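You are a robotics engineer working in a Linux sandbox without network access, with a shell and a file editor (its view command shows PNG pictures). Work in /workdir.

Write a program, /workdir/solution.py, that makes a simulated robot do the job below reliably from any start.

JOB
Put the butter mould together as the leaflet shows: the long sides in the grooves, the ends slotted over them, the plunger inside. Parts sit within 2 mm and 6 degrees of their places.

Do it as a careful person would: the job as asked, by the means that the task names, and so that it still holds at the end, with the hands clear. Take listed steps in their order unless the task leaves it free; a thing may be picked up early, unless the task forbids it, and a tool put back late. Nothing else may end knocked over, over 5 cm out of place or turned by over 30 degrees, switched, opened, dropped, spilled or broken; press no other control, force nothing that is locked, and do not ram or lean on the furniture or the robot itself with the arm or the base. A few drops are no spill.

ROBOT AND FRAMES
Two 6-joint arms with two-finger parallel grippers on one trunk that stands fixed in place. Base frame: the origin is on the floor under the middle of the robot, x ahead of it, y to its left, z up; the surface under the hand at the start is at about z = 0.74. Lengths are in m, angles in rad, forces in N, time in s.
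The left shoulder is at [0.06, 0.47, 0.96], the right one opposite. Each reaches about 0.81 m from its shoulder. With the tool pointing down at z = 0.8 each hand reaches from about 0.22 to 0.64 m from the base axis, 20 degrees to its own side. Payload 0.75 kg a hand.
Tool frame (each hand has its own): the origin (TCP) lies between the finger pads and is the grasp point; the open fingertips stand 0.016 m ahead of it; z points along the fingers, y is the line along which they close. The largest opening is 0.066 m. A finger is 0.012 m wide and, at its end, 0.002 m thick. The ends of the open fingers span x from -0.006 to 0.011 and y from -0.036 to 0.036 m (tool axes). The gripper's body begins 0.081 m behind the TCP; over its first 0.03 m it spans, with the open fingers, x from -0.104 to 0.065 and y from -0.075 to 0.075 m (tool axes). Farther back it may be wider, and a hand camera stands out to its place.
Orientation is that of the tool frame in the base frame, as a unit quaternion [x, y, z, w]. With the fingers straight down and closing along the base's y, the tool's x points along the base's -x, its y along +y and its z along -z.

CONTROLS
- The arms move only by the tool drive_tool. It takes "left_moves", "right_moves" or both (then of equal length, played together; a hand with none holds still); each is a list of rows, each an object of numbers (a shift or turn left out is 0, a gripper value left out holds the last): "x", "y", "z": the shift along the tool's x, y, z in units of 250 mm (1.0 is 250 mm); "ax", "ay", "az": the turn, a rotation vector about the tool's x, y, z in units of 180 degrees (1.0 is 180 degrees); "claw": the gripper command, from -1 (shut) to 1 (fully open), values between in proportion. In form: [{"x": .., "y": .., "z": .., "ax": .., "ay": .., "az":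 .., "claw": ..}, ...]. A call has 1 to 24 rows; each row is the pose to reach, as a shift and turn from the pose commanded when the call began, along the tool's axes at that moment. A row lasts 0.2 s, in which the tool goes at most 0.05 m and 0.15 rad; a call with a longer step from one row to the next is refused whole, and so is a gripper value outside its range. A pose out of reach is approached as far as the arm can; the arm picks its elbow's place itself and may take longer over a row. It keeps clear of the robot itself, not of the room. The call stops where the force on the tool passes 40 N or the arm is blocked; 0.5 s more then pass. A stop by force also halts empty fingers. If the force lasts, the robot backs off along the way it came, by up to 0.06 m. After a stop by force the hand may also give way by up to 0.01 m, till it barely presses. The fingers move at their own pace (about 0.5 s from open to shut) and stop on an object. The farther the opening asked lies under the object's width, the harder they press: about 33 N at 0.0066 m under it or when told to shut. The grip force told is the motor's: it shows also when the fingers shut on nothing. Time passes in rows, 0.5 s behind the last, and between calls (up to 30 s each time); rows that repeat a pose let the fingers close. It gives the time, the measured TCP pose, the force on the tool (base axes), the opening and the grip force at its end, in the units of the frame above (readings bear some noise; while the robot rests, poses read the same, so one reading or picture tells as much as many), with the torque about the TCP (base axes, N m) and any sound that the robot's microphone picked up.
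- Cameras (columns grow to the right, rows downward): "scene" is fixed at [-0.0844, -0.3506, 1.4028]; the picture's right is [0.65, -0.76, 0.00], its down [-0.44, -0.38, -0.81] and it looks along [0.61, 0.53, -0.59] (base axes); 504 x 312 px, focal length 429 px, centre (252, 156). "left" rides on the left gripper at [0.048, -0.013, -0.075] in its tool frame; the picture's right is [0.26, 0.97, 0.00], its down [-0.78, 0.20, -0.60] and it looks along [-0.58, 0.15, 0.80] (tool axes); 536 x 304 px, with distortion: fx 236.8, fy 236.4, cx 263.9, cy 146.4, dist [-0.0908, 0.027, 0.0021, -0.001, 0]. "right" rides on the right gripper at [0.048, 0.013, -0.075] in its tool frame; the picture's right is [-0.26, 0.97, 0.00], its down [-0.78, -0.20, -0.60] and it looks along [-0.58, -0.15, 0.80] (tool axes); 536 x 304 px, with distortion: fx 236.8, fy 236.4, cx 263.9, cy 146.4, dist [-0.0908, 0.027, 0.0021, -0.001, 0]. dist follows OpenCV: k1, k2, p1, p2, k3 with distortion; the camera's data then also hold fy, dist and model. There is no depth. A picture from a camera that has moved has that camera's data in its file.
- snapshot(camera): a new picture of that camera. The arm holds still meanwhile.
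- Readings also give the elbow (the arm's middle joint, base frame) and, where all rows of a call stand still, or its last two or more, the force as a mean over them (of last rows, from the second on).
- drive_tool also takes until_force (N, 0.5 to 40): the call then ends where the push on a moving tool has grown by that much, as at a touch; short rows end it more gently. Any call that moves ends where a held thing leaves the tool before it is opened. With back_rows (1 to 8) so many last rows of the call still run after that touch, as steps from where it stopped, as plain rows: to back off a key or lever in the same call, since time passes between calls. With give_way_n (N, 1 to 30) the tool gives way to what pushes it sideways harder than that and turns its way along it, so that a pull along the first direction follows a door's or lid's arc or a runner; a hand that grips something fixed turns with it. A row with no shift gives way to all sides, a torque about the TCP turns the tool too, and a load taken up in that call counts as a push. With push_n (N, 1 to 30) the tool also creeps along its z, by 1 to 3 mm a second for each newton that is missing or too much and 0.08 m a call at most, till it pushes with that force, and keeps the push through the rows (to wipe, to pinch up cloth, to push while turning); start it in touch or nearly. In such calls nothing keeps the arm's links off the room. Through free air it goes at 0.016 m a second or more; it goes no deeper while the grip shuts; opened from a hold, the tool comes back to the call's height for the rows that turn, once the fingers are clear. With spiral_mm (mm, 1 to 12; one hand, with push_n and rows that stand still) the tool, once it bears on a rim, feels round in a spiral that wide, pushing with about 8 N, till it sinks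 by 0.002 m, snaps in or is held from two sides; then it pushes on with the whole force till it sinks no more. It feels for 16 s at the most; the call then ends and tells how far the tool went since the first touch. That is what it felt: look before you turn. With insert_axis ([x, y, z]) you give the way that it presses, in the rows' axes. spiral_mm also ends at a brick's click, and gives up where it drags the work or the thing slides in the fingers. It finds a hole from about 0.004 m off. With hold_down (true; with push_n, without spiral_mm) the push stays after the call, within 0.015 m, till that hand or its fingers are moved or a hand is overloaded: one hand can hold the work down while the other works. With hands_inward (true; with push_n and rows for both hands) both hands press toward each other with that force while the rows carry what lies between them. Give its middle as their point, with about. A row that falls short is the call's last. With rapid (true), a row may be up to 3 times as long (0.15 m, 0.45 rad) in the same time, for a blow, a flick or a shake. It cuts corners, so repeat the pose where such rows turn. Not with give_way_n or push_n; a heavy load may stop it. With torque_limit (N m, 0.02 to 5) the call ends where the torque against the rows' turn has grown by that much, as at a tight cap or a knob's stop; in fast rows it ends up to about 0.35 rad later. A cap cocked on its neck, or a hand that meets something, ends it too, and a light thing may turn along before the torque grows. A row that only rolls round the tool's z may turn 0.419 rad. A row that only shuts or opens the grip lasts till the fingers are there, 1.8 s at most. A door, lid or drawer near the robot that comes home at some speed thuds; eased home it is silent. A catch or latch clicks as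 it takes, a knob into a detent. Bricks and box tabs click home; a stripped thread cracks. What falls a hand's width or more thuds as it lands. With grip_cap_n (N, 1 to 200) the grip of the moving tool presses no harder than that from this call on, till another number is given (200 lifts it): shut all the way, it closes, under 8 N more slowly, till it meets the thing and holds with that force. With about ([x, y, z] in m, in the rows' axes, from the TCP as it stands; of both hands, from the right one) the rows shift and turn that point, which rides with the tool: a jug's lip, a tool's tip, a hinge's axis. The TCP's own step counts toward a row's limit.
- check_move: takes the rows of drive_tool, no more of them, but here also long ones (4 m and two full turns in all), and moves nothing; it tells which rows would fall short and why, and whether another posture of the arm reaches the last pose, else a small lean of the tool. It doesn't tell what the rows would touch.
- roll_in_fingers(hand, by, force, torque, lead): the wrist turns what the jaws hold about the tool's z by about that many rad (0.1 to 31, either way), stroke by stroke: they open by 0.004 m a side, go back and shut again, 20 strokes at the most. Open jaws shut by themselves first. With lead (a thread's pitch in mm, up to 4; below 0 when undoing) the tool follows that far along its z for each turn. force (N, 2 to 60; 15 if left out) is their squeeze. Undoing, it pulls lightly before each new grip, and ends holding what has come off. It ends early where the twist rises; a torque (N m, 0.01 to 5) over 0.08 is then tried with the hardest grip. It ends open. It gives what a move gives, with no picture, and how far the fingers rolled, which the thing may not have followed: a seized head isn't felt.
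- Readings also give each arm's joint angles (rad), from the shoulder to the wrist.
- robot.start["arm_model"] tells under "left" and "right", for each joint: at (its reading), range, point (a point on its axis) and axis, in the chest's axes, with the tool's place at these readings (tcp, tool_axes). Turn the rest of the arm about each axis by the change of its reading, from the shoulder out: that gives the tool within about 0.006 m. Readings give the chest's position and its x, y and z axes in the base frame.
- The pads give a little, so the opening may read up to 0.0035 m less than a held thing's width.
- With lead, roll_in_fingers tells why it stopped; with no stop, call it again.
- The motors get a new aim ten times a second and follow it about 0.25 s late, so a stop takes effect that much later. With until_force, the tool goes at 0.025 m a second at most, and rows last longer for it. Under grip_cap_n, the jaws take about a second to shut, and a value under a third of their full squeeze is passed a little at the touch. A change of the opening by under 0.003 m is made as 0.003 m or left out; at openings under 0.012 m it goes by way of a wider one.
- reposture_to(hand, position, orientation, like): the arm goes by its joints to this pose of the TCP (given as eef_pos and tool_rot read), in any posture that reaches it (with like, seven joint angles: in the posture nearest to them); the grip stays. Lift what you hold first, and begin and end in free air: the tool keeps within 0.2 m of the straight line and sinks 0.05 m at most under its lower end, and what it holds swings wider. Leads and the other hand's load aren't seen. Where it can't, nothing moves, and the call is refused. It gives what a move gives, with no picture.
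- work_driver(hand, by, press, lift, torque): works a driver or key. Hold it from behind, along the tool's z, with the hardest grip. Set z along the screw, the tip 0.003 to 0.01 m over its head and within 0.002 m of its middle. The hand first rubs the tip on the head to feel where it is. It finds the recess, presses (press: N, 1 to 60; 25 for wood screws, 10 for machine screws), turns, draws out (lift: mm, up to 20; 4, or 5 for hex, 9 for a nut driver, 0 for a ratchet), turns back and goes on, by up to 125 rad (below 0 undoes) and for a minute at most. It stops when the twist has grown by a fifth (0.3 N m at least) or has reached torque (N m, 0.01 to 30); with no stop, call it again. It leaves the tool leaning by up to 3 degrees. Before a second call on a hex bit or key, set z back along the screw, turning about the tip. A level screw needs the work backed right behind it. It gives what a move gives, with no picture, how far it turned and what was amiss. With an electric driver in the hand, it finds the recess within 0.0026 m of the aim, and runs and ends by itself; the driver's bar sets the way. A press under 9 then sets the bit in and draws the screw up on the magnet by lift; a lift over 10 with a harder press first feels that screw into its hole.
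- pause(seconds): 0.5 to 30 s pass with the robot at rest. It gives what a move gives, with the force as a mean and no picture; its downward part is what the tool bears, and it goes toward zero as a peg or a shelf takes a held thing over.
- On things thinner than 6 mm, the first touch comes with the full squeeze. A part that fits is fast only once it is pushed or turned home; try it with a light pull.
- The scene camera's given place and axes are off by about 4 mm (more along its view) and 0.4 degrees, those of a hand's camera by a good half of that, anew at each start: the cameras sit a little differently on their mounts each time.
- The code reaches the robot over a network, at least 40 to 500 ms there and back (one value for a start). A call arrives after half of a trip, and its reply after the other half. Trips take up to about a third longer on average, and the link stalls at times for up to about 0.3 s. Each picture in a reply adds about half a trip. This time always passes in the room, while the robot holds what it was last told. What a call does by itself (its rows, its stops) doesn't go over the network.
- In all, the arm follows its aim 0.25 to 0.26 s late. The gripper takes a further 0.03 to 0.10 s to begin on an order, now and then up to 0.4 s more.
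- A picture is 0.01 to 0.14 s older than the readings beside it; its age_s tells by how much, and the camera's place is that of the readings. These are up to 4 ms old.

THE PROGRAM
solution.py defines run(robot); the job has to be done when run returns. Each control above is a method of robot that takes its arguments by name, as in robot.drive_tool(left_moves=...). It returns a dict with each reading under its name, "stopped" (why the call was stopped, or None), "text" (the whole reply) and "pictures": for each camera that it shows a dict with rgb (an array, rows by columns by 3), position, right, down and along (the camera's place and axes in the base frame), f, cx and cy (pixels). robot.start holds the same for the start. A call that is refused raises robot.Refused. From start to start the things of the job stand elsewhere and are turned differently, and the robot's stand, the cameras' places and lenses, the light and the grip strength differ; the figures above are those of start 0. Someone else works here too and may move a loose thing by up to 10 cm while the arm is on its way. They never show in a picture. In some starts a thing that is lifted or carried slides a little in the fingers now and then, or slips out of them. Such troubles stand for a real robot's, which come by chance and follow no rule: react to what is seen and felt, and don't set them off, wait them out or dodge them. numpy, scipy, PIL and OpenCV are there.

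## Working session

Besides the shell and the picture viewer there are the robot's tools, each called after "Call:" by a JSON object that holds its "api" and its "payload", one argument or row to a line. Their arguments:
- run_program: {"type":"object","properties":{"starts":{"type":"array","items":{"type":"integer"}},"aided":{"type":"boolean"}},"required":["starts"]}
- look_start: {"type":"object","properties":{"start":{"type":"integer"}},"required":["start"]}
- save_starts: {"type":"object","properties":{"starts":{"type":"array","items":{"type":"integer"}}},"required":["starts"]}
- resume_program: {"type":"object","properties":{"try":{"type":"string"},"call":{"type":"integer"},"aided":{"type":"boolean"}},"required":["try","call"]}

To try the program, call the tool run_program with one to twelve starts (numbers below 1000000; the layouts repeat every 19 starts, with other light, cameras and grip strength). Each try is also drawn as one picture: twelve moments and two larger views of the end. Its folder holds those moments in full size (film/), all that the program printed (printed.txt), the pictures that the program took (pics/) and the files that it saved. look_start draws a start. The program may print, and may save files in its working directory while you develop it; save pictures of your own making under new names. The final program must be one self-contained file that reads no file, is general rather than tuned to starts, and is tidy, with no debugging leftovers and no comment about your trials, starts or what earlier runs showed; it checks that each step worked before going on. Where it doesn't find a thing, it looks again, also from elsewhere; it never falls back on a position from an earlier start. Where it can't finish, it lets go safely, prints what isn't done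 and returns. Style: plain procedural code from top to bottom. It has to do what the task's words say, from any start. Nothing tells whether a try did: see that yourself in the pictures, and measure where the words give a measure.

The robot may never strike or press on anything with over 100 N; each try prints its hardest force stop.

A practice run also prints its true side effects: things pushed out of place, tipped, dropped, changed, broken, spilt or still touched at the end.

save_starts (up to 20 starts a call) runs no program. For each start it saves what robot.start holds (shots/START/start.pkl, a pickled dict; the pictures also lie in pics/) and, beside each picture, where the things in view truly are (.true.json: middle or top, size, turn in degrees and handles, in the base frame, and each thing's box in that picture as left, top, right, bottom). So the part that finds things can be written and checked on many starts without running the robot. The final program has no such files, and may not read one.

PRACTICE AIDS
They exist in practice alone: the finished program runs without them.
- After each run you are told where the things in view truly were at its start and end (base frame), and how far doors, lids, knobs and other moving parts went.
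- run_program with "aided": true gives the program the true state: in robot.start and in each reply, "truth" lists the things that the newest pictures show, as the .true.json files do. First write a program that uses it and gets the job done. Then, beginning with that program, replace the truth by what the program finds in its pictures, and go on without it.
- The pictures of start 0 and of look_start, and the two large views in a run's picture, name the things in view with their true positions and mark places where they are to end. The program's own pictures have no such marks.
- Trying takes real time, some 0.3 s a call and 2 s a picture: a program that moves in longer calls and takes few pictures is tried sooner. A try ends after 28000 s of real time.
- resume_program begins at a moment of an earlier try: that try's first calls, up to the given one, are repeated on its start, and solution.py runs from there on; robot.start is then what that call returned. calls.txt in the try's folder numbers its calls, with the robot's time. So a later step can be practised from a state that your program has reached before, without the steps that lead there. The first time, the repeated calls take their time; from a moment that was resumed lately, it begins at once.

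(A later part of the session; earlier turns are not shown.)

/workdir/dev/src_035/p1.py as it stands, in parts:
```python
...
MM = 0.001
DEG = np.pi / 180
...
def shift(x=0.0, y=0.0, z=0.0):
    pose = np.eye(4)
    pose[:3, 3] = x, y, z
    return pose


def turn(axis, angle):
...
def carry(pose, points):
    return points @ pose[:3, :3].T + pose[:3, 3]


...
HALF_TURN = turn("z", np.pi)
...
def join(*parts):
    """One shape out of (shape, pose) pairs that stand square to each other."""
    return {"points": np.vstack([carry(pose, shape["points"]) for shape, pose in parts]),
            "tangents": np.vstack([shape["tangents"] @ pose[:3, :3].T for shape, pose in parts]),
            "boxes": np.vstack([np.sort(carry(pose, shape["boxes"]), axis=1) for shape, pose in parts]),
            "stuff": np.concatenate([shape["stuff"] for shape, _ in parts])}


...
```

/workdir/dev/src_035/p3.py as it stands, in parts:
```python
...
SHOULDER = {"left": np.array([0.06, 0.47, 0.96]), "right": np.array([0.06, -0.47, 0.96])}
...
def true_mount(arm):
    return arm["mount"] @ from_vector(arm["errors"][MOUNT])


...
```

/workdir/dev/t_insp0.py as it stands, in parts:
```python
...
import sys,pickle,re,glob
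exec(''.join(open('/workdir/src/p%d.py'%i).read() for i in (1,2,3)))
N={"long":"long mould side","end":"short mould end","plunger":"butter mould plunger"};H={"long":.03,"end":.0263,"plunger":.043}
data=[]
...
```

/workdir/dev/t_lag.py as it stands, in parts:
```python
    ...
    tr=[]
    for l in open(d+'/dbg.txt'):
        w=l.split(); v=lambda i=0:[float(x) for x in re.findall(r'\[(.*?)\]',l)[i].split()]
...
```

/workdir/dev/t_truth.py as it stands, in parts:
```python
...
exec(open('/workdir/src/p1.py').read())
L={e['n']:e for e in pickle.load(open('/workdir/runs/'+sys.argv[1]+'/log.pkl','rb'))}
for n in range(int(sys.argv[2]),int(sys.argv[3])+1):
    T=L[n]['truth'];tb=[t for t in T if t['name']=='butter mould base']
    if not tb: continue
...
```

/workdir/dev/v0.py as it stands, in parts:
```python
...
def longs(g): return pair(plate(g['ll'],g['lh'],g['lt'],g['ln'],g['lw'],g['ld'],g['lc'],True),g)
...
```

```bash
cd /workdir; cat dev/t_truth.py; cat > dev/t_rel.py <<'E'
"held long at HOVER-last/END: estimate relative to the true place vs truth"
import sys,pickle,re,glob
exec(''.join(open('/workdir/src/p%d.py'%i).read() for i in (1,2,3)))
np.set_printoptions(linewidth=220,suppress=True,precision=1)
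d='/workdir/runs/'+sys.argv[1]
L={e['n']:e for e in pickle.load(open(d+'/log.pkl','rb'))}
def tru(n):
    T=L[n]['truth']; T=T.get('things',[]) if isinstance(T,dict) else T
    b=[t for t in T if t['name']=='butter mould base'][0]; B=shift(*b['centre'])@turn('z',b['yaw']*DEG)
    ls=[t for t in T if t['name']=='long mould side']
    out=[]
    for t in ls:
        p=carry(inv(B),np.array(t['centre']))/MM
        if abs(p[0])<20 and abs(p[1])<50:
            s=np.sign(B[:2,0]@(SHOULDER['left']-B[:3,3])[:2])
            out.append('x%.1f y%.1f z%.1f t%s'%(s*p[0],s*(p[1]-np.sign(p[1])*33.1),p[2]-34,t.get('tilt')))
    return out
last=None
for l in open(d+'/dbg.txt'):
    w=l.split()
    if w[2]=='HOVER': last=l
    if w[2]=='END':
        print(last.split()[1],last[last.index('['):].strip(),tru(int(last.split()[1][1:])),'|',w[1],l[l.index('['):].strip(),tru(int(w[1][1:])))
    if w[2]=='SEAT' and w[3]!='long': break
E
python dev/t_rel.py 035_start43; python dev/t_rel.py 035_start46;python dev/t_rel.py 035_start38
```

```text
"t_truth.py run a b : true poses in base frame per picture"
import sys,pickle
exec(open('/workdir/src/p1.py').read())
L={e['n']:e for e in pickle.load(open('/workdir/runs/'+sys.argv[1]+'/log.pkl','rb'))}
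for n in range(int(sys.argv[2]),int(sys.argv[3])+1):
    T=L[n]['truth'];tb=[t for t in T if t['name']=='butter mould base']
    if not tb: continue
    B=shift(*tb[0]['centre'])@turn('z',tb[0]['yaw']*DEG)@shift(z=-.011)
    print(n,'B',np.round(np.array(tb[0]['centre'])*1e3)[:2],' '.join('%s%s t%d'%(t['name'][0],np.round(carry(inv(B),np.array(t['centre']))*1e3).astype(int),t['tilt']) for t in T if ('mould' in t['name'] and 'base' not in t['name']) and norm(np.array(t['centre'])[:2]-B[:2,3])<.13))
p17 [ 0.59  0.2  10.    0.26 -0.14  0.23] ['x-2.0 y-1.1 z12.0 t1'] | p18 [ 2.61 -0.39  1.95  0.45 -3.2  -0.08] ['x-2.3 y-0.2 z4.0 t3']
p22 [ 0.44  0.27 10.18  0.3  -0.11  0.09] ['x-2.0 y-1.1 z12.0 t1'] | p23 [ 1.07  0.85  5.43  0.49 -0.28  0.08] ['x-2.6 y-2.4 z7.0 t1']
p26 [-0.01 -0.33 10.61  0.15 -0.02  0.  ] ['x-1.3 y0.1 z12.0 t1'] | p27 [-0.06 -0.33  2.07  0.02 -2.98 -0.28] ['x0.2 y0.4 z3.0 t3']
p30 [-0.07  0.06  9.75  0.37  0.23 -0.27] ['x-1.4 y-1.1 z11.0 t1'] | p31 [ 0.06  0.05  5.49  0.42  0.25 -0.38] ['x-2.7 y-0.5 z7.0 t1']
p34 [ 0.38 -0.16 10.11  0.44  0.12 -0.04] ['x-1.4 y-1.1 z12.0 t1'] | p35 [ 2.47 -0.4   2.29  0.67 -3.22 -0.03] ['x-1.7 y-0.2 z4.0 t3']
p40 [ 0.6   0.02  9.45  0.2  -0.16  0.1 ] ['x-2.1 y-2.4 z11.0 t1'] | p41 [ 0.35 -1.32  5.93 -0.16 -0.08  0.09] ['x-1.4 y-1.1 z7.0 t1']
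p45 [-0.    0.24  9.87  0.41  0.16 -0.16] ['x-1.4 y-1.1 z11.0 t1'] | p46 [ 1.91  0.69  2.65  0.69 -2.99 -0.23] ['x-1.7 y-0.2 z4.0 t3']
p49 [-0.44 -0.12  9.7   0.13 -0.03  0.2 ] ['x-1.4 y-1.1 z11.0 t1'] | p50 [-0.24 -0.69  2.23  0.01 -3.4  -0.38] ['x0.5 y-0.5 z3.0 t3']
p62 [-0.42  0.11  9.33  0.14 -0.   -0.2 ] ['x-1.4 y-1.1 z11.0 t1'] | p63 [-0.09 -0.25  5.3  -0.02 -1.08 -0.44] ['x-1.4 y-1.1 z7.0 t1']
p68 [ 0.34  0.17  9.99  0.13 -0.14  0.1 ] ['x-2.4 y-1.4 z11.0 t2'] | p69 [ 1.42  0.33  5.88  0.16 -1.34  0.19] ['x-2.4 y-1.4 z7.0 t1']
p74 [ 0.23 -0.18  9.36  0.05  0.14 -0.27] ['x-2.7 y-0.5 z11.0 t2'] | p75 [-0.1  -0.03  1.69  0.16 -3.58 -0.41] ['x-0.5 y-0.8 z3.0 t3']
p78 [ 0.47 -0.12 10.72  0.23 -0.14 -0.24] ['x-3.1 y-0.7 z12.0 t2'] | p79 [ 2.21 -0.33  1.52  0.18 -4.22 -0.28] ['x-3.1 y-0.7 z4.0 t3']
p92 [ 0.53 -0.26  9.51  0.3   0.   -0.15] ['x-1.8 y-1.4 z11.0 t1'] | p93 [ 0.32 -0.17  1.96  0.04 -2.8  -0.11] ['x0.1 y-0.8 z3.0 t3']
p96 [-0.03  0.34  9.55  0.4   0.11  0.07] ['x-1.5 y-2.3 z11.0 t1'] | p97 [-0.87 -0.92  2.19  0.12 -2.23  0.02] ['x0.1 y-0.8 z3.0 t3']
p100 [ 0.25 -0.35  8.49  0.05  0.04  0.06] ['x-2.1 y-0.4 z10.0 t2'] | p101 [ 2.11 -0.21  2.62  0.19 -2.9  -0.08] ['x-2.1 y-0.4 z4.0 t3']
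p107 [ 0.18  0.03  8.88  0.26  0.11 -0.05] ['x-2.8 y-1.6 z10.0 t1'] | p108 [ 2.37 -0.22  2.32 -0.1  -3.61 -0.26] ['x-2.8 y-1.6 z4.0 t3']
p110 [-0.09  0.22  9.08  0.23  0.12 -0.12] ['x-1.8 y-1.4 z11.0 t2'] | p111 [-0.43 -0.11 -2.22  0.22  0.12 -0.41] ['x-0.9 y-1.1 z0.0 t1']
p125 [-0.11 -0.52 11.31 -0.04  0.05  0.06] ['x-0.9 y-1.1 z0.0 t0', 'x-1.8 y-0.7 z11.0 t1'] | p126 [-0.7  -0.56  3.36  0.15 -2.48  0.05] ['x-1.1 y-0.1 z0.0 t0', 'x1.1 y0.1 z3.0 t2']
p129 [ 0.52 -0.29  8.52  0.13 -0.08 -0.04] ['x-0.2 y0.1 z0.0 t0', 'x-0.8 y-0.4 z8.0 t1'] | p130 [ 0.12 -0.33  6.42  0.13  0.   -0.03] ['x-0.2 y0.1 z0.0 t0', 'x-0.8 y-0.4 z6.0 t0']
p133 [-0.23 -0.12  9.79  0.08  0.27 -0.16] ['x-0.2 y0.1 z0.0 t0', 'x-0.1 y0.8 z10.0 t0'] | p134 [-0.03  0.59  2.9   0.23 -3.14 -0.14] ['x-1.1 y-0.1 z0.0 t0', 'x0.2 y-0.1 z3.0 t2']
p142 [ 0.01 -0.02  7.41  0.    0.09 -0.11] ['x-0.9 y-1.1 z0.0 t0', 'x-1.8 y-0.7 z8.0 t1'] | p143 [ 0.69 -0.11  5.36 -0.04 -1.83  0.36] ['x0.1 y-0.8 z0.0 t0', 'x-0.8 y-0.4 z6.0 t1']
p146 [ 0.31  0.28 10.94  0.13  0.14  0.13] ['x0.1 y-0.8 z0.0 t0', 'x0.2 y-0.1 z11.0 t1'] | p147 [ 1.3  -0.16 -0.11  0.15 -0.99 -0.1 ] ['x0.1 y-0.8 z0.0 t0', 'x0.2 y-0.1 z0.0 t0']
p163 [ 0.61 -0.55 53.71  0.06 -0.02  0.27] ['x0.1 y-0.8 z0.0 t0', 'x0.2 y-0.1 z0.0 t0'] | p166 [-0.77 -0.1  21.89 -0.33  0.04  0.16] ['x-0.2 y0.1 z0.0 t0', 'x0.2 y-0.1 z0.0 t0']
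p15 [-0.49 -0.36 10.77 -0.12 -0.11 -0.22] ['x2.4 y0.4 z11.0 t1'] | p16 [-0.28 -1.    6.66 -0.22 -0.16 -0.08] ['x1.5 y0.9 z7.0 t1']
p20 [ 0.32 -0.47  8.36 -0.17  0.07 -0.09] ['x1.1 y-0.0 z9.0 t1'] | p21 [ 0.25 -0.13  3.56 -0.25  1.73  0.01] ['x0.2 y0.5 z4.0 t2']
p25 [-0.1  -0.05  9.09  0.06 -0.05  0.27] ['x1.5 y0.9 z9.0 t1'] | p26 [ 1.05  0.29  6.34  0.28 -0.36  0.02] ['x0.7 y1.3 z7.0 t1']
p30 [-0.11 -0.44 10.56 -0.17  0.03 -0.29] ['x0.7 y1.3 z11.0 t1'] | p31 [-0.42 -0.56  6.2  -0.23  0.05 -0.15] ['x1.5 y0.9 z7.0 t1']
p34 [-0.54 -0.23  9.64 -0.16  0.08 -0.04] ['x2.4 y0.4 z10.0 t1'] | p35 [-0.61  0.41  3.35  0.17  2.68 -0.24] ['x1.5 y0.9 z4.0 t3']
p38 [-0.14 -0.09  7.78  0.08 -0.1  -0.02] ['x1.1 y-0.0 z8.0 t1'] | p39 [-1.58 -0.99  3.57 -0.32  2.42 -0.2 ] ['x0.7 y1.3 z4.0 t3']
p43 [ 0.58  0.23  8.92  0.08 -0.09 -0.15] ['x1.1 y2.2 z9.0 t1'] | p44 [ 0.73  0.7   6.89  0.13 -0.25 -0.17] ['x1.5 y0.9 z7.0 t1']
p48 [ 0.63 -0.4   9.5   0.03 -0.26 -0.17] ['x1.5 y0.9 z10.0 t1'] | p49 [ 1.02  0.61  6.46  0.27 -0.43 -0.26] ['x1.5 y0.9 z7.0 t1']
p55 [ 0.1  -0.02  7.78 -0.02 -0.12  0.08] ['x1.5 y0.9 z8.0 t1'] | p56 [ 1.07  0.03  0.01 -0.09 -0.3  -0.11] ['x0.7 y1.3 z0.0 t1']
p66 [-0.05 -0.34  9.21 -0.04  0.02 -0.05] ['x-1.1 y0.0 z9.0 t0', 'x1.1 y-0.0 z0.0 t0'] | p67 [-0.1  -0.71 -0.27 -0.33 -0.09 -0.23] ['x-0.0 y0.9 z0.0 t0', 'x0.5 y-0.0 z0.0 t0']
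p83 [-0.58 -0.08 52.81 -0.   -0.04 -0.08] ['x-0.0 y0.9 z0.0 t0', 'x0.5 y-0.0 z0.0 t0'] | p87 [-0.89 -0.19 25.43  0.4   0.18 -0.16] ['x0.8 y0.4 z0.0 t0', 'x0.5 y-0.0 z0.0 t0']
p11 [ 0.5  -0.37  9.57  0.34 -0.04  0.08] ['x-0.9 y-0.5 z11.0 t1'] | p12 [ 3.01 -0.35  2.33  0.39 -3.07 -0.01] ['x-1.8 y-0.9 z4.0 t3']
p21 [ 0.84  0.39  9.92  0.23 -0.03 -0.1 ] ['x-2.2 y-2.3 z11.0 t1'] | p22 [ 1.33  0.9   6.33  0.26 -0.52  0.22] ['x-2.2 y-2.3 z8.0 t1']
p25 [ 0.56  0.02  9.88  0.34 -0.09 -0.08] ['x-1.8 y-0.9 z11.0 t1'] | p26 [ 0.22  0.45  2.43  0.35 -2.76 -0.01] ['x-0.5 y-1.3 z3.0 t3']
p33 [ 0.84  0.28  9.92  0.26 -0.03 -0.17] ['x-2.7 y-1.4 z11.0 t1'] | p34 [ 2.27 -0.08  2.59 -0.33 -1.98  0.09] ['x-1.8 y-0.9 z4.0 t3']
p40 [ 0.7   0.26  9.79  0.31 -0.08 -0.33] ['x-0.5 y-1.3 z11.0 t1'] | p41 [ 1.2  -0.09 -0.43  0.09 -0.29 -0.27] ['x-0.9 y-0.5 z0.0 t2']
p57 [ 0.29  0.2  10.51  0.03 -0.14  0.29] ['x0.1 y-0.0 z10.0 t0', 'x-0.9 y-0.5 z0.0 t0'] | p58 [ 0.7   0.76 -0.11  0.23 -0.15  0.47] ['x-0.8 y-0.5 z0.0 t0', 'x-0.9 y-0.5 z0.0 t0']
p72 [ 0.11  0.42 54.44  0.05 -0.03 -0.21] ['x-0.8 y-0.5 z0.0 t0', 'x-0.9 y-0.5 z0.0 t0'] | p75 [-0.02 -0.07  0.39 -0.27 -0.11  0.66] ['x-1.3 y0.4 z0.0 t0', 'x-0.9 y-0.5 z0.0 t0']
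```

```bash
cd /workdir; cat > dev/t_rel2.py <<'E'
"long attempts: estimate vs truth in the mouth frame (x+ = away from the shoulder)"
import sys,pickle,re,glob,os
exec(''.join(open('/workdir/src/p%d.py'%i).read() for i in (1,2,3)))
np.set_printoptions(linewidth=220,suppress=True,precision=2)
NUD=np.array([(0, 0), (0, 1), (0, -1), (1, 0), (-1, 0), (0, 2), (0, -2), (0, 0)])*.5
rows=[]
for d in sorted(sum((glob.glob('/workdir/runs/%s_start*'%p) for p in sys.argv[1:]),[])):
    L={e['n']:e for e in pickle.load(open(d+'/log.pkl','rb'))}; S=pickle.load(open(d+'/state.pkl','rb'))
    def tru(n,B0,M):
        T=L[n]['truth']; T=T.get('things',[]) if isinstance(T,dict) else T
        b=[t for t in T if t['name']=='butter mould base']
        if not b: return np.full(3,np.nan)
        b=b[0]; B=shift(*b['centre'])@turn('z',b['yaw']*DEG)@shift(z=-.011)
        if B[:2,0]@B0[:2,0]<0: B=B@HALF_TURN
        P=[carry(inv(B@M@shift(z=.03)),np.array(t['centre']))/MM for t in T if t['name']=='long mould side']
        return min(P,key=norm)
    for l in open(d+'/dbg.txt'):
        w=l.split(); v=lambda:np.array([float(x) for x in re.findall(r'\[(.*?)\]',l)[0].split()])
        if w[2]=='CHECKPOINT' and w[3]=='fit_in':
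            _,_,(name,place),c=[s for s in S if s[0]==int(w[0][1:]) and s[1]=='fit_in'][0]; k=0; B0=c['things']['base']['pose']
            arm=c['arms']['left']; g=inv(true_mount(arm)@c['things'][name]['pose']); tool=B0@place@g
            M=place if tool[:2,0]@(SHOULDER['left']-tool[:3,3])[:2]>0 else place@HALF_TURN
            s=-np.sign(g[0,0]); F=np.diag([s,s,1,1]); al=(B0@M@F)[:2,0]@(B0[:2,3]-SHOULDER['left'][:2])/norm(B0[:2,3]-SHOULDER['left'][:2])
        if w[2]=='HOVER': h=v(); hn=int(w[1][1:]); tr=[]
        if w[2]=='DOWN': tr.append(v())
        if w[2]=='END': e=v(); en=int(w[1][1:])
        if w[2]=='SEAT' and w[3]=='long':
            f=np.array([s,s,1]); n=np.r_[NUD[k],0]
            rows.append(dict(d=d[-11:],k=k,name=name,al=al,ok=float(w[-1])<3,est=(h[:3]+n)*f+[.7,0,0],tru=tru(hn,B0,M)*f,end=(e[:3]+n)*f+[.7,0,0],pitch=e[4]*s,tend=tru(en,B0,M)*f,d1=(tr[0][:3]-h[:3])*f,d2=(tr[1][:3]-h[:3])*f,yaw=h[5],ci=int(w[0][1:]))); k+=1
pickle.dump(rows,open('/workdir/dev/longs.pkl','wb'))
E
python dev/t_rel2.py 028 030 031 035; cat > dev/t_rel3.py <<'E'
import pickle,numpy as np
np.set_printoptions(linewidth=220,suppress=True,precision=2)
R=pickle.load(open('/workdir/dev/longs.pkl','rb')); R=[r for r in R if np.isfinite(r['tru']).all()]
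A=lambda k,S=R:np.array([r[k] for r in S])
F=[r for r in R if r['k']==0]
print('first attempts',len(F),'ok',A('ok',F).mean(),'est',A('est',F).mean(0),A('est',F).std(0),'true',A('tru',F).mean(0),A('tru',F).std(0),'err',(A('tru',F)-A('est',F)).mean(0),(A('tru',F)-A('est',F)).std(0))
print('drift1',A('d1',F).mean(0),A('d1',F).std(0),'drift2',A('d2',F).mean(0),A('d2',F).std(0))
for lo,hi in((-9,-1),(-1,-.5),(-.5,0),(0,.5),(.5,1),(1,1.5),(1.5,2),(2,9)):
    S=[r for r in R if lo<=r['tru'][0]<hi]
    if S: print('true x',lo,hi,len(S),'ok %.2f'%A('ok',S).mean(),'far up',(A('pitch',S)<-1).sum(),'near up',(A('pitch',S)>1).sum())
for lo,hi in((-9,-.5),(-.5,0),(0,.5),(.5,1),(1,9)):
    S=[r for r in R if lo<=r['est'][1]+r['d1'][1]<hi]
    if S: print('est y at d1',lo,hi,len(S),'ok %.2f'%A('ok',S).mean())
S=[r for r in R if r['ok']]; print('seated true',np.nanmean(A('tend',S),0),np.nanstd(A('tend',S),0))
E=A('tru',F)-A('est',F); print('corr err x,z',np.corrcoef(E[:,0],E[:,2])[0,1],'al',np.corrcoef(E[:,0],A('al',F))[0,1])
for lo,hi in((-1,.3),(.3,.7),(.7,1.1)):
    m=(A('al',F)>=lo)&(A('al',F)<hi); print('al',lo,hi,m.sum(),'err',E[m].mean(0),'d1',A('d1',F)[m].mean(0),'d2',A('d2',F)[m].mean(0),A('ok',F)[m].mean())
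E
python dev/t_rel3.py
```

```text
first attempts 95 ok 0.7052631578947368 est [0.63 0.02 9.41] [0.46 0.32 0.87] true [-0.45 -0.12  9.76] [1.06 0.78 1.05] err [-1.08 -0.13  0.35] [1.04 0.77 0.69]
drift1 [ 0.06 -0.17 -3.21] [0.71 0.63 0.85] drift2 [ 0.2  -0.1  -6.27] [0.71 0.75 1.99]
true x -9 -1 54 ok 0.48 far up 0 near up 12
true x -1 -0.5 11 ok 0.64 far up 0 near up 1
true x -0.5 0 28 ok 0.82 far up 1 near up 1
true x 0 0.5 20 ok 0.80 far up 1 near up 0
true x 0.5 1 16 ok 0.69 far up 2 near up 0
true x 1 1.5 10 ok 0.30 far up 5 near up 0
true x 1.5 2 8 ok 0.12 far up 6 near up 0
true x 2 9 8 ok 0.00 far up 6 near up 0
est y at d1 -9 -0.5 29 ok 0.55
est y at d1 -0.5 0 54 ok 0.63
est y at d1 0 0.5 43 ok 0.51
est y at d1 0.5 1 24 ok 0.62
est y at d1 1 9 5 ok 0.00
seated true [-0.14 -0.04  0.24] [0.74 0.67 0.74]
corr err x,z 0.11571438145283364 al -0.24362972997300658
al -1 0.3 29 err [-0.71  0.06  0.44] d1 [ 0.25 -0.2  -3.13] d2 [ 0.28 -0.21 -5.8 ] 0.6551724137931034
al 0.3 0.7 34 err [-1.13 -0.23  0.3 ] d1 [-0.1  -0.15 -3.14] d2 [-0.02 -0.05 -5.94] 0.5588235294117647
al 0.7 1.1 32 err [-1.36 -0.21  0.33] d1 [ 0.04 -0.15 -3.38] d2 [ 0.35 -0.06 -7.05] 0.90625
```

```bash
cd /workdir; wc -l src/*.py; cat src/p5.py
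```

```text
  217 src/p1.py
  301 src/p2.py
  544 src/p3.py
  385 src/p4.py
  418 src/p5.py
 1865 total


# ---------------------------------------------------------------- putting the mould together

PLACES = {"long": [shift(0, side * GROOVE_Y, BASE_TOP - GROOVE_DEPTH) for side in (1, -1)],
          "end": [shift(side * NOTCH_X, 0, BASE_TOP) @ ACROSS for side in (1, -1)],
          "plunger": [shift(z=BASE_TOP)]}
# How far above its place a part meets what it goes into, and below which height it is caught in there.
MOUTHS = {"long": GROOVE_DEPTH, "end": 53 * MM, "plunger": 53 * MM}
CAUGHT = {"long": 3.5 * MM, "end": 48 * MM, "plunger": 45 * MM}
# Between which heights an end's notches and the long sides' notches run into each other.
ENGAGING = (22 * MM, 29.5 * MM)
# How far a part may be out of line before it is lowered: along it, across it, and turned.
ALLOWED = {"long": np.array([0.6 * MM, 0.35 * MM, 0.25 * DEG]), "end": np.array([0.6 * MM, 0.5 * MM, 0.4 * DEG]),
           "plunger": np.array([0.4 * MM, 0.6 * MM, 0.4 * DEG])}
# Between which heights a part is measured again on its way down: an end just before its notches engage.
LOOK_AGAIN = {"long": (0, 0), "end": (29 * MM, 37 * MM), "plunger": (6 * MM, 13 * MM)}
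APPROACH = [((60 * MM, 70 * MM, travel), (50 * MM, 20 * MM, settle)),
            ((130 * MM, 50 * MM, travel), (40 * MM, 22 * MM, settle))]
# Small changes of aim, along and across the part, for one attempt after the other.
NUDGES = np.array([(0, 0), (0, 1), (0, -1), (1, 0), (-1, 0), (0, 2), (0, -2), (0, 0)])
NUDGE_SIZE = {"long": 0.5 * MM, "end": 1.5 * MM, "plunger": 0.5 * MM}


def base_in_reach(arm, pose, spare=0.0):
    """Whether the arm reaches all the places straight down, with the base at this pose."""
    away = pose[:3, 3] - SHOULDER[arm["hand"]]
    pose = shift(*spare * away[:2] / norm(away[:2])) @ pose
    return all(reaches(arm, facing(arm, pose @ place) @ GRIPS[kind] @ POINT_DOWN, MOUTHS[kind] + 45 * MM)
               for kind in PLACES for place in PLACES[kind])


def bring_base(cell):
    """Draws the base nearer, till the left hand can work all over it."""
    left = cell["arms"]["left"]
    free_hands(cell)
    drag(cell, left, "base", lambda pose: base_in_reach(left, pose, 20 * MM), 0.25, 0)
    look_at(cell, left, "base")


def misplacement(place, pose):
    """The shift and turn of a part from its place; both ways round are alike."""
    pose = inv(place) @ pose
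    return to_vector(pose if pose[0, 0] > 0 else pose @ HALF_TURN)


def standing_out(kind, off):
    """How far above its place the higher end of a part stands."""
    return off[2] + abs(off[4]) * {"long": LONG_LENGTH, "end": END_LENGTH, "plunger": 0}[kind] / 2


def fitted(cell, kind):
    return [name for name in things_on(cell, "base") if cell["things"][name]["kind"] == kind]


def place_of(cell, name):
    thing = cell["things"][name]
    return min(PLACES[thing["kind"]], key=lambda place: norm(place[:2, 3] - thing["pose"][:2, 3]))


def held_off_place(cell, name, place):
    return misplacement(pose_of(cell, "base") @ place, pose_of(cell, name))


def measure_work(cell, name, over_mould=True):
    """Measures the base and the part in the left hand in one picture. With the mould behind it, the plunger
    shows too poorly for that."""
    arm, base = cell["arms"]["left"], pose_of(cell, "base")
    view = view_with(cell, arm, name)
    found = sight(cell, arm, view, "base")
    if name != "plunger" or not over_mould:
        check_hold(cell, arm, view, name, fresh=name == "plunger")
    if not found or apart(pose_of(cell, "base"), base)[0] > 15 * MM:
        raise RuntimeError("the base has moved")


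def mouth_of(cell, name, place):
    """The place, moved to suit the parts already on the base, and turned the way the left hand gets at it.
    A long side is aimed a little farther out, as the arm gives toward its shoulder when it bears down."""
    def middle(kind):
        return np.mean([cell["things"][part]["pose"][:2, 3] for part in fitted(cell, kind)], axis=0)

    arm, kind = cell["arms"]["left"], cell["things"][name]["kind"]
    grip = grip_on(cell, arm, name)
    if kind != "long":
        place = shift(middle("long" if kind == "end" else "end")[0], middle("long")[1]) @ place
    if toward_shoulder(arm, pose_of(cell, "base") @ place @ grip) < 0:
        place = place @ HALF_TURN
    return place @ shift(-0.7 * MM * grip[0, 0]) if kind == "long" else place


def tool_over(cell, name, mouth, height):
    """Where the left tool has to be for its part to stand so high over the mouth."""
    rise = shift(z=MOUTHS[cell["things"][name]["kind"]] + height)
    return pose_of(cell, "base") @ mouth @ rise @ grip_on(cell, cell["arms"]["left"], name)


def line_up(cell, name, mouth):
    """Brings the held part to rest just over its mouth, again and again till it is well in line."""
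    kind = cell["things"][name]["kind"]

    def in_line(slack):
        off = held_off_place(cell, name, mouth)
        return (abs(off[[0, 1, 5]]) < slack * ALLOWED[kind]).all() and norm(off[3:5]) < slack * DEG

    for count in range(12):
        settle(cell["arms"]["left"], tool_over(cell, name, mouth, 2.5 * MM))
        if count == 0 or in_line(1.4 + 0.17 * count):
            measure_work(cell, name)
            say("HOVER", count, held_off_place(cell, name, mouth) / np.repeat([MM, DEG], 3))
            if in_line(1 + 0.12 * count):
                return


def pace(kind, height):
    """For a part at this height: how far it is lowered in one step, and how far it may trail or drift aside before
    it counts as held up. Bearing down on the engaging notches would push the long sides over."""
    if kind == "end" and ENGAGING[0] < height < ENGAGING[1]:
        return 2 * MM, 3 * MM, 2.5 * MM
    return 4 * MM, 7 * MM if height < CAUGHT[kind] else 3.5 * MM, 5 * MM


def lower_in(cell, name, mouth):
    """Lowers the held part in short steps, steering it, till it is held up."""
    arm, kind = cell["arms"]["left"], cell["things"][name]["kind"]
    off, steered = held_off_place(cell, name, mouth), np.zeros(2)
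    aim = off[2]
    while aim > -3 * MM:
        sink, most_lag, most_drift = pace(kind, off[2])
        if off[2] - aim > most_lag or norm(off[:2]) > most_drift:
            break
        if LOOK_AGAIN[kind][0] < off[2] < LOOK_AGAIN[kind][1]:
            measure_work(cell, name)
            off, lag = held_off_place(cell, name, mouth), off[2] - aim
            aim, sink = off[2] - lag, 1.3 * MM if abs(off[:2]).max() > 1.2 * MM else sink
            say("LOOK", off / np.repeat([MM, DEG], 3))
        steer = np.clip(steered - 0.5 * off[:2] * (abs(off[:2]) > 0.6 * MM), -2 * MM, 2 * MM) - steered
        step = (pose_of(cell, "base") @ mouth)[:3, :3] @ np.r_[steer, -sink]
        move(arm, shift(*step) @ true_tool(arm, "goal"), step=2.5 * MM)
        off, aim, steered = held_off_place(cell, name, mouth), aim - sink, steered + steer
        say("DOWN %.1f" % (aim / MM), off / np.repeat([MM, DEG], 3), steered / MM)
    loosen(cell, arm, "base", 2 * MM, 0.5 * DEG)
    relax(arm)
    measure_work(cell, name)
    say("END", held_off_place(cell, name, mouth) / np.repeat([MM, DEG], 3))


def may_let_go(kind, off):
    """Whether the part is in. An end that is well in line slides home by itself once its notches engage."""
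    if kind == "end" and ENGAGING[0] < off[2] < ENGAGING[1]:
        return abs(off[:2]).max() < 1.8 * MM
    return standing_out(kind, off) < {"long": 3, "end": 25, "plunger": 4}[kind] * MM and norm(off[:2]) < 4 * MM


def fit_in(cell, name, place):
    """Puts the part that the left hand holds into its place."""
    arm, kind, mouth = cell["arms"]["left"], cell["things"][name]["kind"], mouth_of(cell, name, place)
    park(cell["arms"]["right"])
    for attempt, nudge in enumerate(NUDGES * NUDGE_SIZE[kind]):
        if attempt == 0 or name == "plunger":
            for back, height, go in APPROACH[name == "plunger"]:
                tool = tool_over(cell, name, mouth, height)
                go(arm, shift(*back * tool[:2, 0]) @ tool)
                measure_work(cell, name, back < 0.1)
        if not sits_well(cell, name) or not reaches(arm, tool_over(cell, name, mouth, 25 * MM)):
            put_down(cell, arm, name)
            raise RuntimeError(f"the {name} can't be put in with this grip")
        line_up(cell, name, mouth @ shift(*nudge))
        lower_in(cell, name, mouth @ shift(*nudge))
        off = held_off_place(cell, name, place)
        say("SEAT", name, "%.1f" % (standing_out(kind, off) / MM))
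        if may_let_go(kind, off):
            put_on(cell, name, "base", pose_of(cell, "base") @ place @ shift(*off[:2]))
            if off[2] > 4 * MM:
                say("NOTE let slide", off / np.repeat([MM, DEG], 3))
                set_fingers(arm, THICK + 4 * MM)
            let_go(arm, WIDTHS[kind][0] + 20 * MM)
            return
        eased = tool_over(cell, name, mouth, off[2] - MOUTHS[kind] + 4 * MM)
        move(arm, eased, tool_over(cell, name, mouth, 20 * MM), step=4 * MM)
        measure_work(cell, name)
    raise RuntimeError(f"the {name} didn't go in")


def view_mould(cell, swings):
    """Two views of the mould, each with the base's pose in it, fitted by the base's own edges alone."""
    arm, sights = cell["arms"]["left"], []
    spread = spread_of(MM, MM, 0.1 * MM, 0.05 * DEG, 0.05 * DEG, DEG)
    for swing in swings:
        view = view_from_above(cell, arm, pose_of(cell, "base")[:3, 3] + [0, 0, 0.04], 0.21, swing * DEG)
        if sight(cell, arm, view, "base"):
            base = inv(true_camera(arm)) @ pose_of(cell, "base")
            parts = parts_seen(cell, base)
            sights.append((view, fit_edges(view, base_shape([]), base, spread, parts, (4, 4, 3, 2.5))["pose"]))
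        if len(sights) == 2:
            return sights
    return lose(cell, "base")


def parts_seen(cell, base, without=None):
    """The parts on the base as (shape, pose in the camera's frame)."""
    parts = [cell["things"][name] for name in things_on(cell, "base") if name != without]
    return [(SHAPES[part["kind"]], base @ part["pose"]) for part in parts]


def fit_fitted(cell, sights, name, pose):
    """Fits a part near this pose on the base to the views in turn, the plunger by its knob. Gives how well it
    agrees with them, and its pose."""
    kind, scores = cell["things"][name]["kind"], []
    spread = spread_of(1.5 * MM, 1.5 * MM, 3 * MM, np.array([1, 2, 1]) * (0.1 if kind == "plunger" else 1) * DEG)
    for view, base in sights * 2:
        shape = knob_outline(view, base @ pose) if kind == "plunger" else SHAPES[kind]
        others = [(base_shape([]), base)] + parts_seen(cell, base, name)
        fit = fit_edges(view, shape, base @ pose, spread, others, (5, 4, 3, 2.5))
        pose, spread = inv(base) @ fit["pose"], fit["spread"] + spread_of([0.5 * MM] * 3, [0.05 * DEG] * 3)
        scores.append(fit["even"])
    return np.mean(scores[len(sights):]), pose


def gauge(cell, sights, name):
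    """Notes how the part sits in its place or, if it is lost, in an empty one. Tells whether it was seen there.
    A board that stands out, and that pressing won't bring home, counts as fallen."""
    thing = cell["things"][name]
    kind, middle = thing["kind"], shift(*middle_of(SHAPES[thing["kind"]]))
    places = [place_of(cell, name)] if thing["on"] else [place for its, place in empty_places(cell) if its == kind]
    for rise, place in product(np.arange(0, MOUTHS[kind], 6 * MM), places):
        score, pose = fit_fitted(cell, sights, name, place @ shift(z=rise))
        off = misplacement(place @ middle, pose @ middle)
        say("VIEW", name, "rise %.0f" % (rise / MM), "%.2f" % score, off / np.repeat([MM, DEG], 3))
        if score > 0.7 and norm(off[:2]) < 6 * MM:
            high = standing_out(kind, off) > 2.4 * MM
            say("INSPECT", name, off / np.repeat([MM, DEG], 3), "top %.1f" % (standing_out(kind, off) / MM), truth_on_base(cell, name, place))
            if high and (kind == "long" or (kind == "end" and (thing["pinches"] > 1 or off[2] > ENGAGING[0]))):
                say("NOTE high board", name)
                put_on(cell, name, None, pose_of(cell, "base") @ pose, astray=True)
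            else:
                pose = shift(z=max(2 * MM - off[2], 0)) @ pose if high else place @ shift(*off[:2])
                put_on(cell, name, "base", pose_of(cell, "base") @ pose)
            return True
    return False


def inspect(cell):
    """Measures the parts on the base, and looks there for lost ones. Looks again at one that doesn't show."""
    lost = lost_parts(cell)
    names = things_on(cell, "base") + lost
    for swings in ((-85, 85, -45, 45), (-45, 45, -20, 20)):
        if names:
            sights = view_mould(cell, swings)
            names = [name for name in names if not gauge(cell, sights, name) and name not in lost]
    for name in names:
        say("NOTE unseen", name)
        forget(cell, name)


def off_place(cell, name):
    return misplacement(place_of(cell, name), cell["things"][name]["pose"])[:3]


def needs_pinch(cell, name):
    """Whether an end stands out, or an end or the plunger is too far aside. The grooves centre the long sides."""
    thing, off = cell["things"][name], off_place(cell, name)
    aside = norm(off[:2]) > (1.3 - 0.1 * (name == "plunger") + 0.15 * thing["pinches"]) * MM
    return {"long": False, "end": off[2] > MM or (aside and abs(off[1]) > 0.6 * MM), "plunger": aside}[thing["kind"]]


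def true_up(cell, name):
    """Pinches an end or the plunger's knob right at its place, which draws it there, and presses it down."""
    arm, thing, off = cell["arms"]["left"], cell["things"][name], off_place(cell, name)
    place, opening = place_of(cell, name), WIDTHS[thing["kind"]][0] + 14 * MM
    if name == "plunger":
        spot, top = place @ turn("z", np.arctan2(off[0], -off[1])), GRIPS[name]
    else:
        spot, top = place, shift(z=END_HEIGHT + off[2] + 4 * MM)
    grip = plan_grip(arm, pose_of(cell, "base") @ spot, top)
    if grip is None:
        raise RuntimeError(f"the {name} is out of reach")
    say("NOTE true up", name, off / MM)
    thing["pinches"] += 1
    close_in(cell, arm, "base", spot @ grip, opening, 0.3 * MM)
    set_fingers(arm, 0)
    if off[2] > MM:
        move(arm, shift(z=-off[2] - 4 * MM) @ true_tool(arm, "goal"), step=1.5 * MM)
    thing["pose"] = place
    let_go(arm, opening)


def empty_places(cell):
    """The places still to be filled, in the leaflet's order."""
    return [(kind, place) for kind in PLACES for place in PLACES[kind]
            if not any(place_of(cell, name) is place for name in fitted(cell, kind))]


def next_part(cell, kind):
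    """Of the loose parts of this kind, the one to take first: one in a hand, one that is off its block and can be
    gripped, the nearer one on the block, and last a fallen one that is hemmed in."""
    def rank(name):
        holder = cell["things"][name]["on"]
        if holder in cell["arms"]:
            return -1
        locate(cell, holder or name)
        if holder == kind + " rack":
            return min(norm(pose_of(cell, name)[:3, 3] - point) for point in SHOULDER.values())
        return 0 if best_hand(cell, name)[1] is not None else 2

    return min((name for name, thing in cell["things"].items() if thing["kind"] == kind and thing["on"] != "base"),
               key=rank)


def find_missing(cell):
    for name, thing in cell["things"].items():
        if thing["kind"] in PLACES and thing["pose"] is None:
            locate(cell, name)
            say("NOTE found", name, fmt(thing["pose"]))


def in_the_way(cell):
    """What has to come off the base before the work can go on: fallen parts, parts that belong after a missing
    one, and a plunger that hasn't gone down."""
    order, gaps = list(PLACES), empty_places(cell)
    too_soon = [name for kind in order[order.index(gaps[0][0]) + 1:] for name in fitted(cell, kind)] if gaps else []
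    stuck = [name for name in fitted(cell, "plunger") if off_place(cell, name)[2] > MM]
    return fallen_on_base(cell) + too_soon + stuck


def next_step(cell):
    """Mends what the inspection has found amiss, or else puts the next part in. Tells whether there was need."""
    gaps, parts, clutter = empty_places(cell), things_on(cell, "base"), in_the_way(cell)
    askew = [name for kind in PLACES for name in fitted(cell, kind) if needs_pinch(cell, name)]
    if clutter:
        say("NOTE take off", clutter)
        take(cell, max(clutter, key=lambda name: heights(shape_of(cell, name), pose_of(cell, name)).max()))
    elif not gaps and not askew:
        return False
    elif not base_in_reach(cell["arms"]["left"], pose_of(cell, "base"), 0 if parts else 4 * MM):
        bring_base(cell)
    elif askew and not things_on(cell, "left"):
        true_up(cell, askew[0])
    else:
        kind, place = gaps[0]
        name = next_part(cell, kind)
        fetch(cell, name)
        fit_in(cell, name, place)
    return True


def assemble(cell):
    """Takes one step after the other, each followed by an inspection, till all the parts sit well."""
    locate(cell, "base")
    look_at(cell, cell["arms"]["left"], "base")
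    for _ in range(30):
        if not things_on(cell, "left"):
            inspect(cell)
        find_missing(cell)
        if not next_step(cell):
            return
    raise RuntimeError("the parts don't sit well yet")


def recover(cell):
    """Notes what the hands have lost, frees the empty ones, and lifts both clear."""
    reply = cell["robot"].pause(seconds=1)
    for arm in cell["arms"].values():
        take_readings(arm, reply)
        for name in things_on(cell, arm["hand"]):
            if not holds(arm):
                forget(cell, name)
    for arm in sorted(cell["arms"].values(), key=lambda arm: len(things_on(cell, arm["hand"]))):
        if things_on(cell, arm["hand"]):
            relax(arm)
        elif true_tool(arm)[2, 3] < TRAVEL_Z + 30 * MM:
            let_go(arm, min(arm["opening"] + 8 * MM, WIDEST))
        move(arm, raised(true_tool(arm), TRAVEL_Z))
        renew_aim(arm)


def persist(cell, step, attempts):
    """Does the step; after any trouble, recovers and tries again, with empty hands if the trouble is the same as
    before. Tells whether it got through."""
    troubles = []
    for _ in range(attempts):
        try:
            if troubles:
                recover(cell)
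            if len(troubles) > 1 and troubles[-1] == troubles[-2]:
                free_hands(cell)
            step(cell)
            return True
        except (RuntimeError, cell["robot"].Refused) as trouble:
            print("Trouble:", trouble); say("TROUBLE", trouble)
            troubles.append(str(trouble))
    return False


def first_look(cell):
    names = ["base", "long rack", "end rack", "plunger"]
    survey(cell, names)
    for name in names:
        locate(cell, name)


def withdraw(cell):
    free_hands(cell)
    for arm in cell["arms"].values():
        park(arm)


def run(robot):
    cell = {"robot": robot, "things": make_things(), "arms": {hand: make_arm(robot, hand) for hand in SHOULDER}}
    persist(cell, first_look, 2)
    done = persist(cell, assemble, 16)
    persist(cell, withdraw, 3)
    if done:
        print("The mould is together.")
    elif empty_places(cell):
        print("Not done. Still to be put in:", ", ".join(kind for kind, _ in empty_places(cell)))
    else:
        print("Not done: the parts are in, but may be more than 2 mm from their places.")
```

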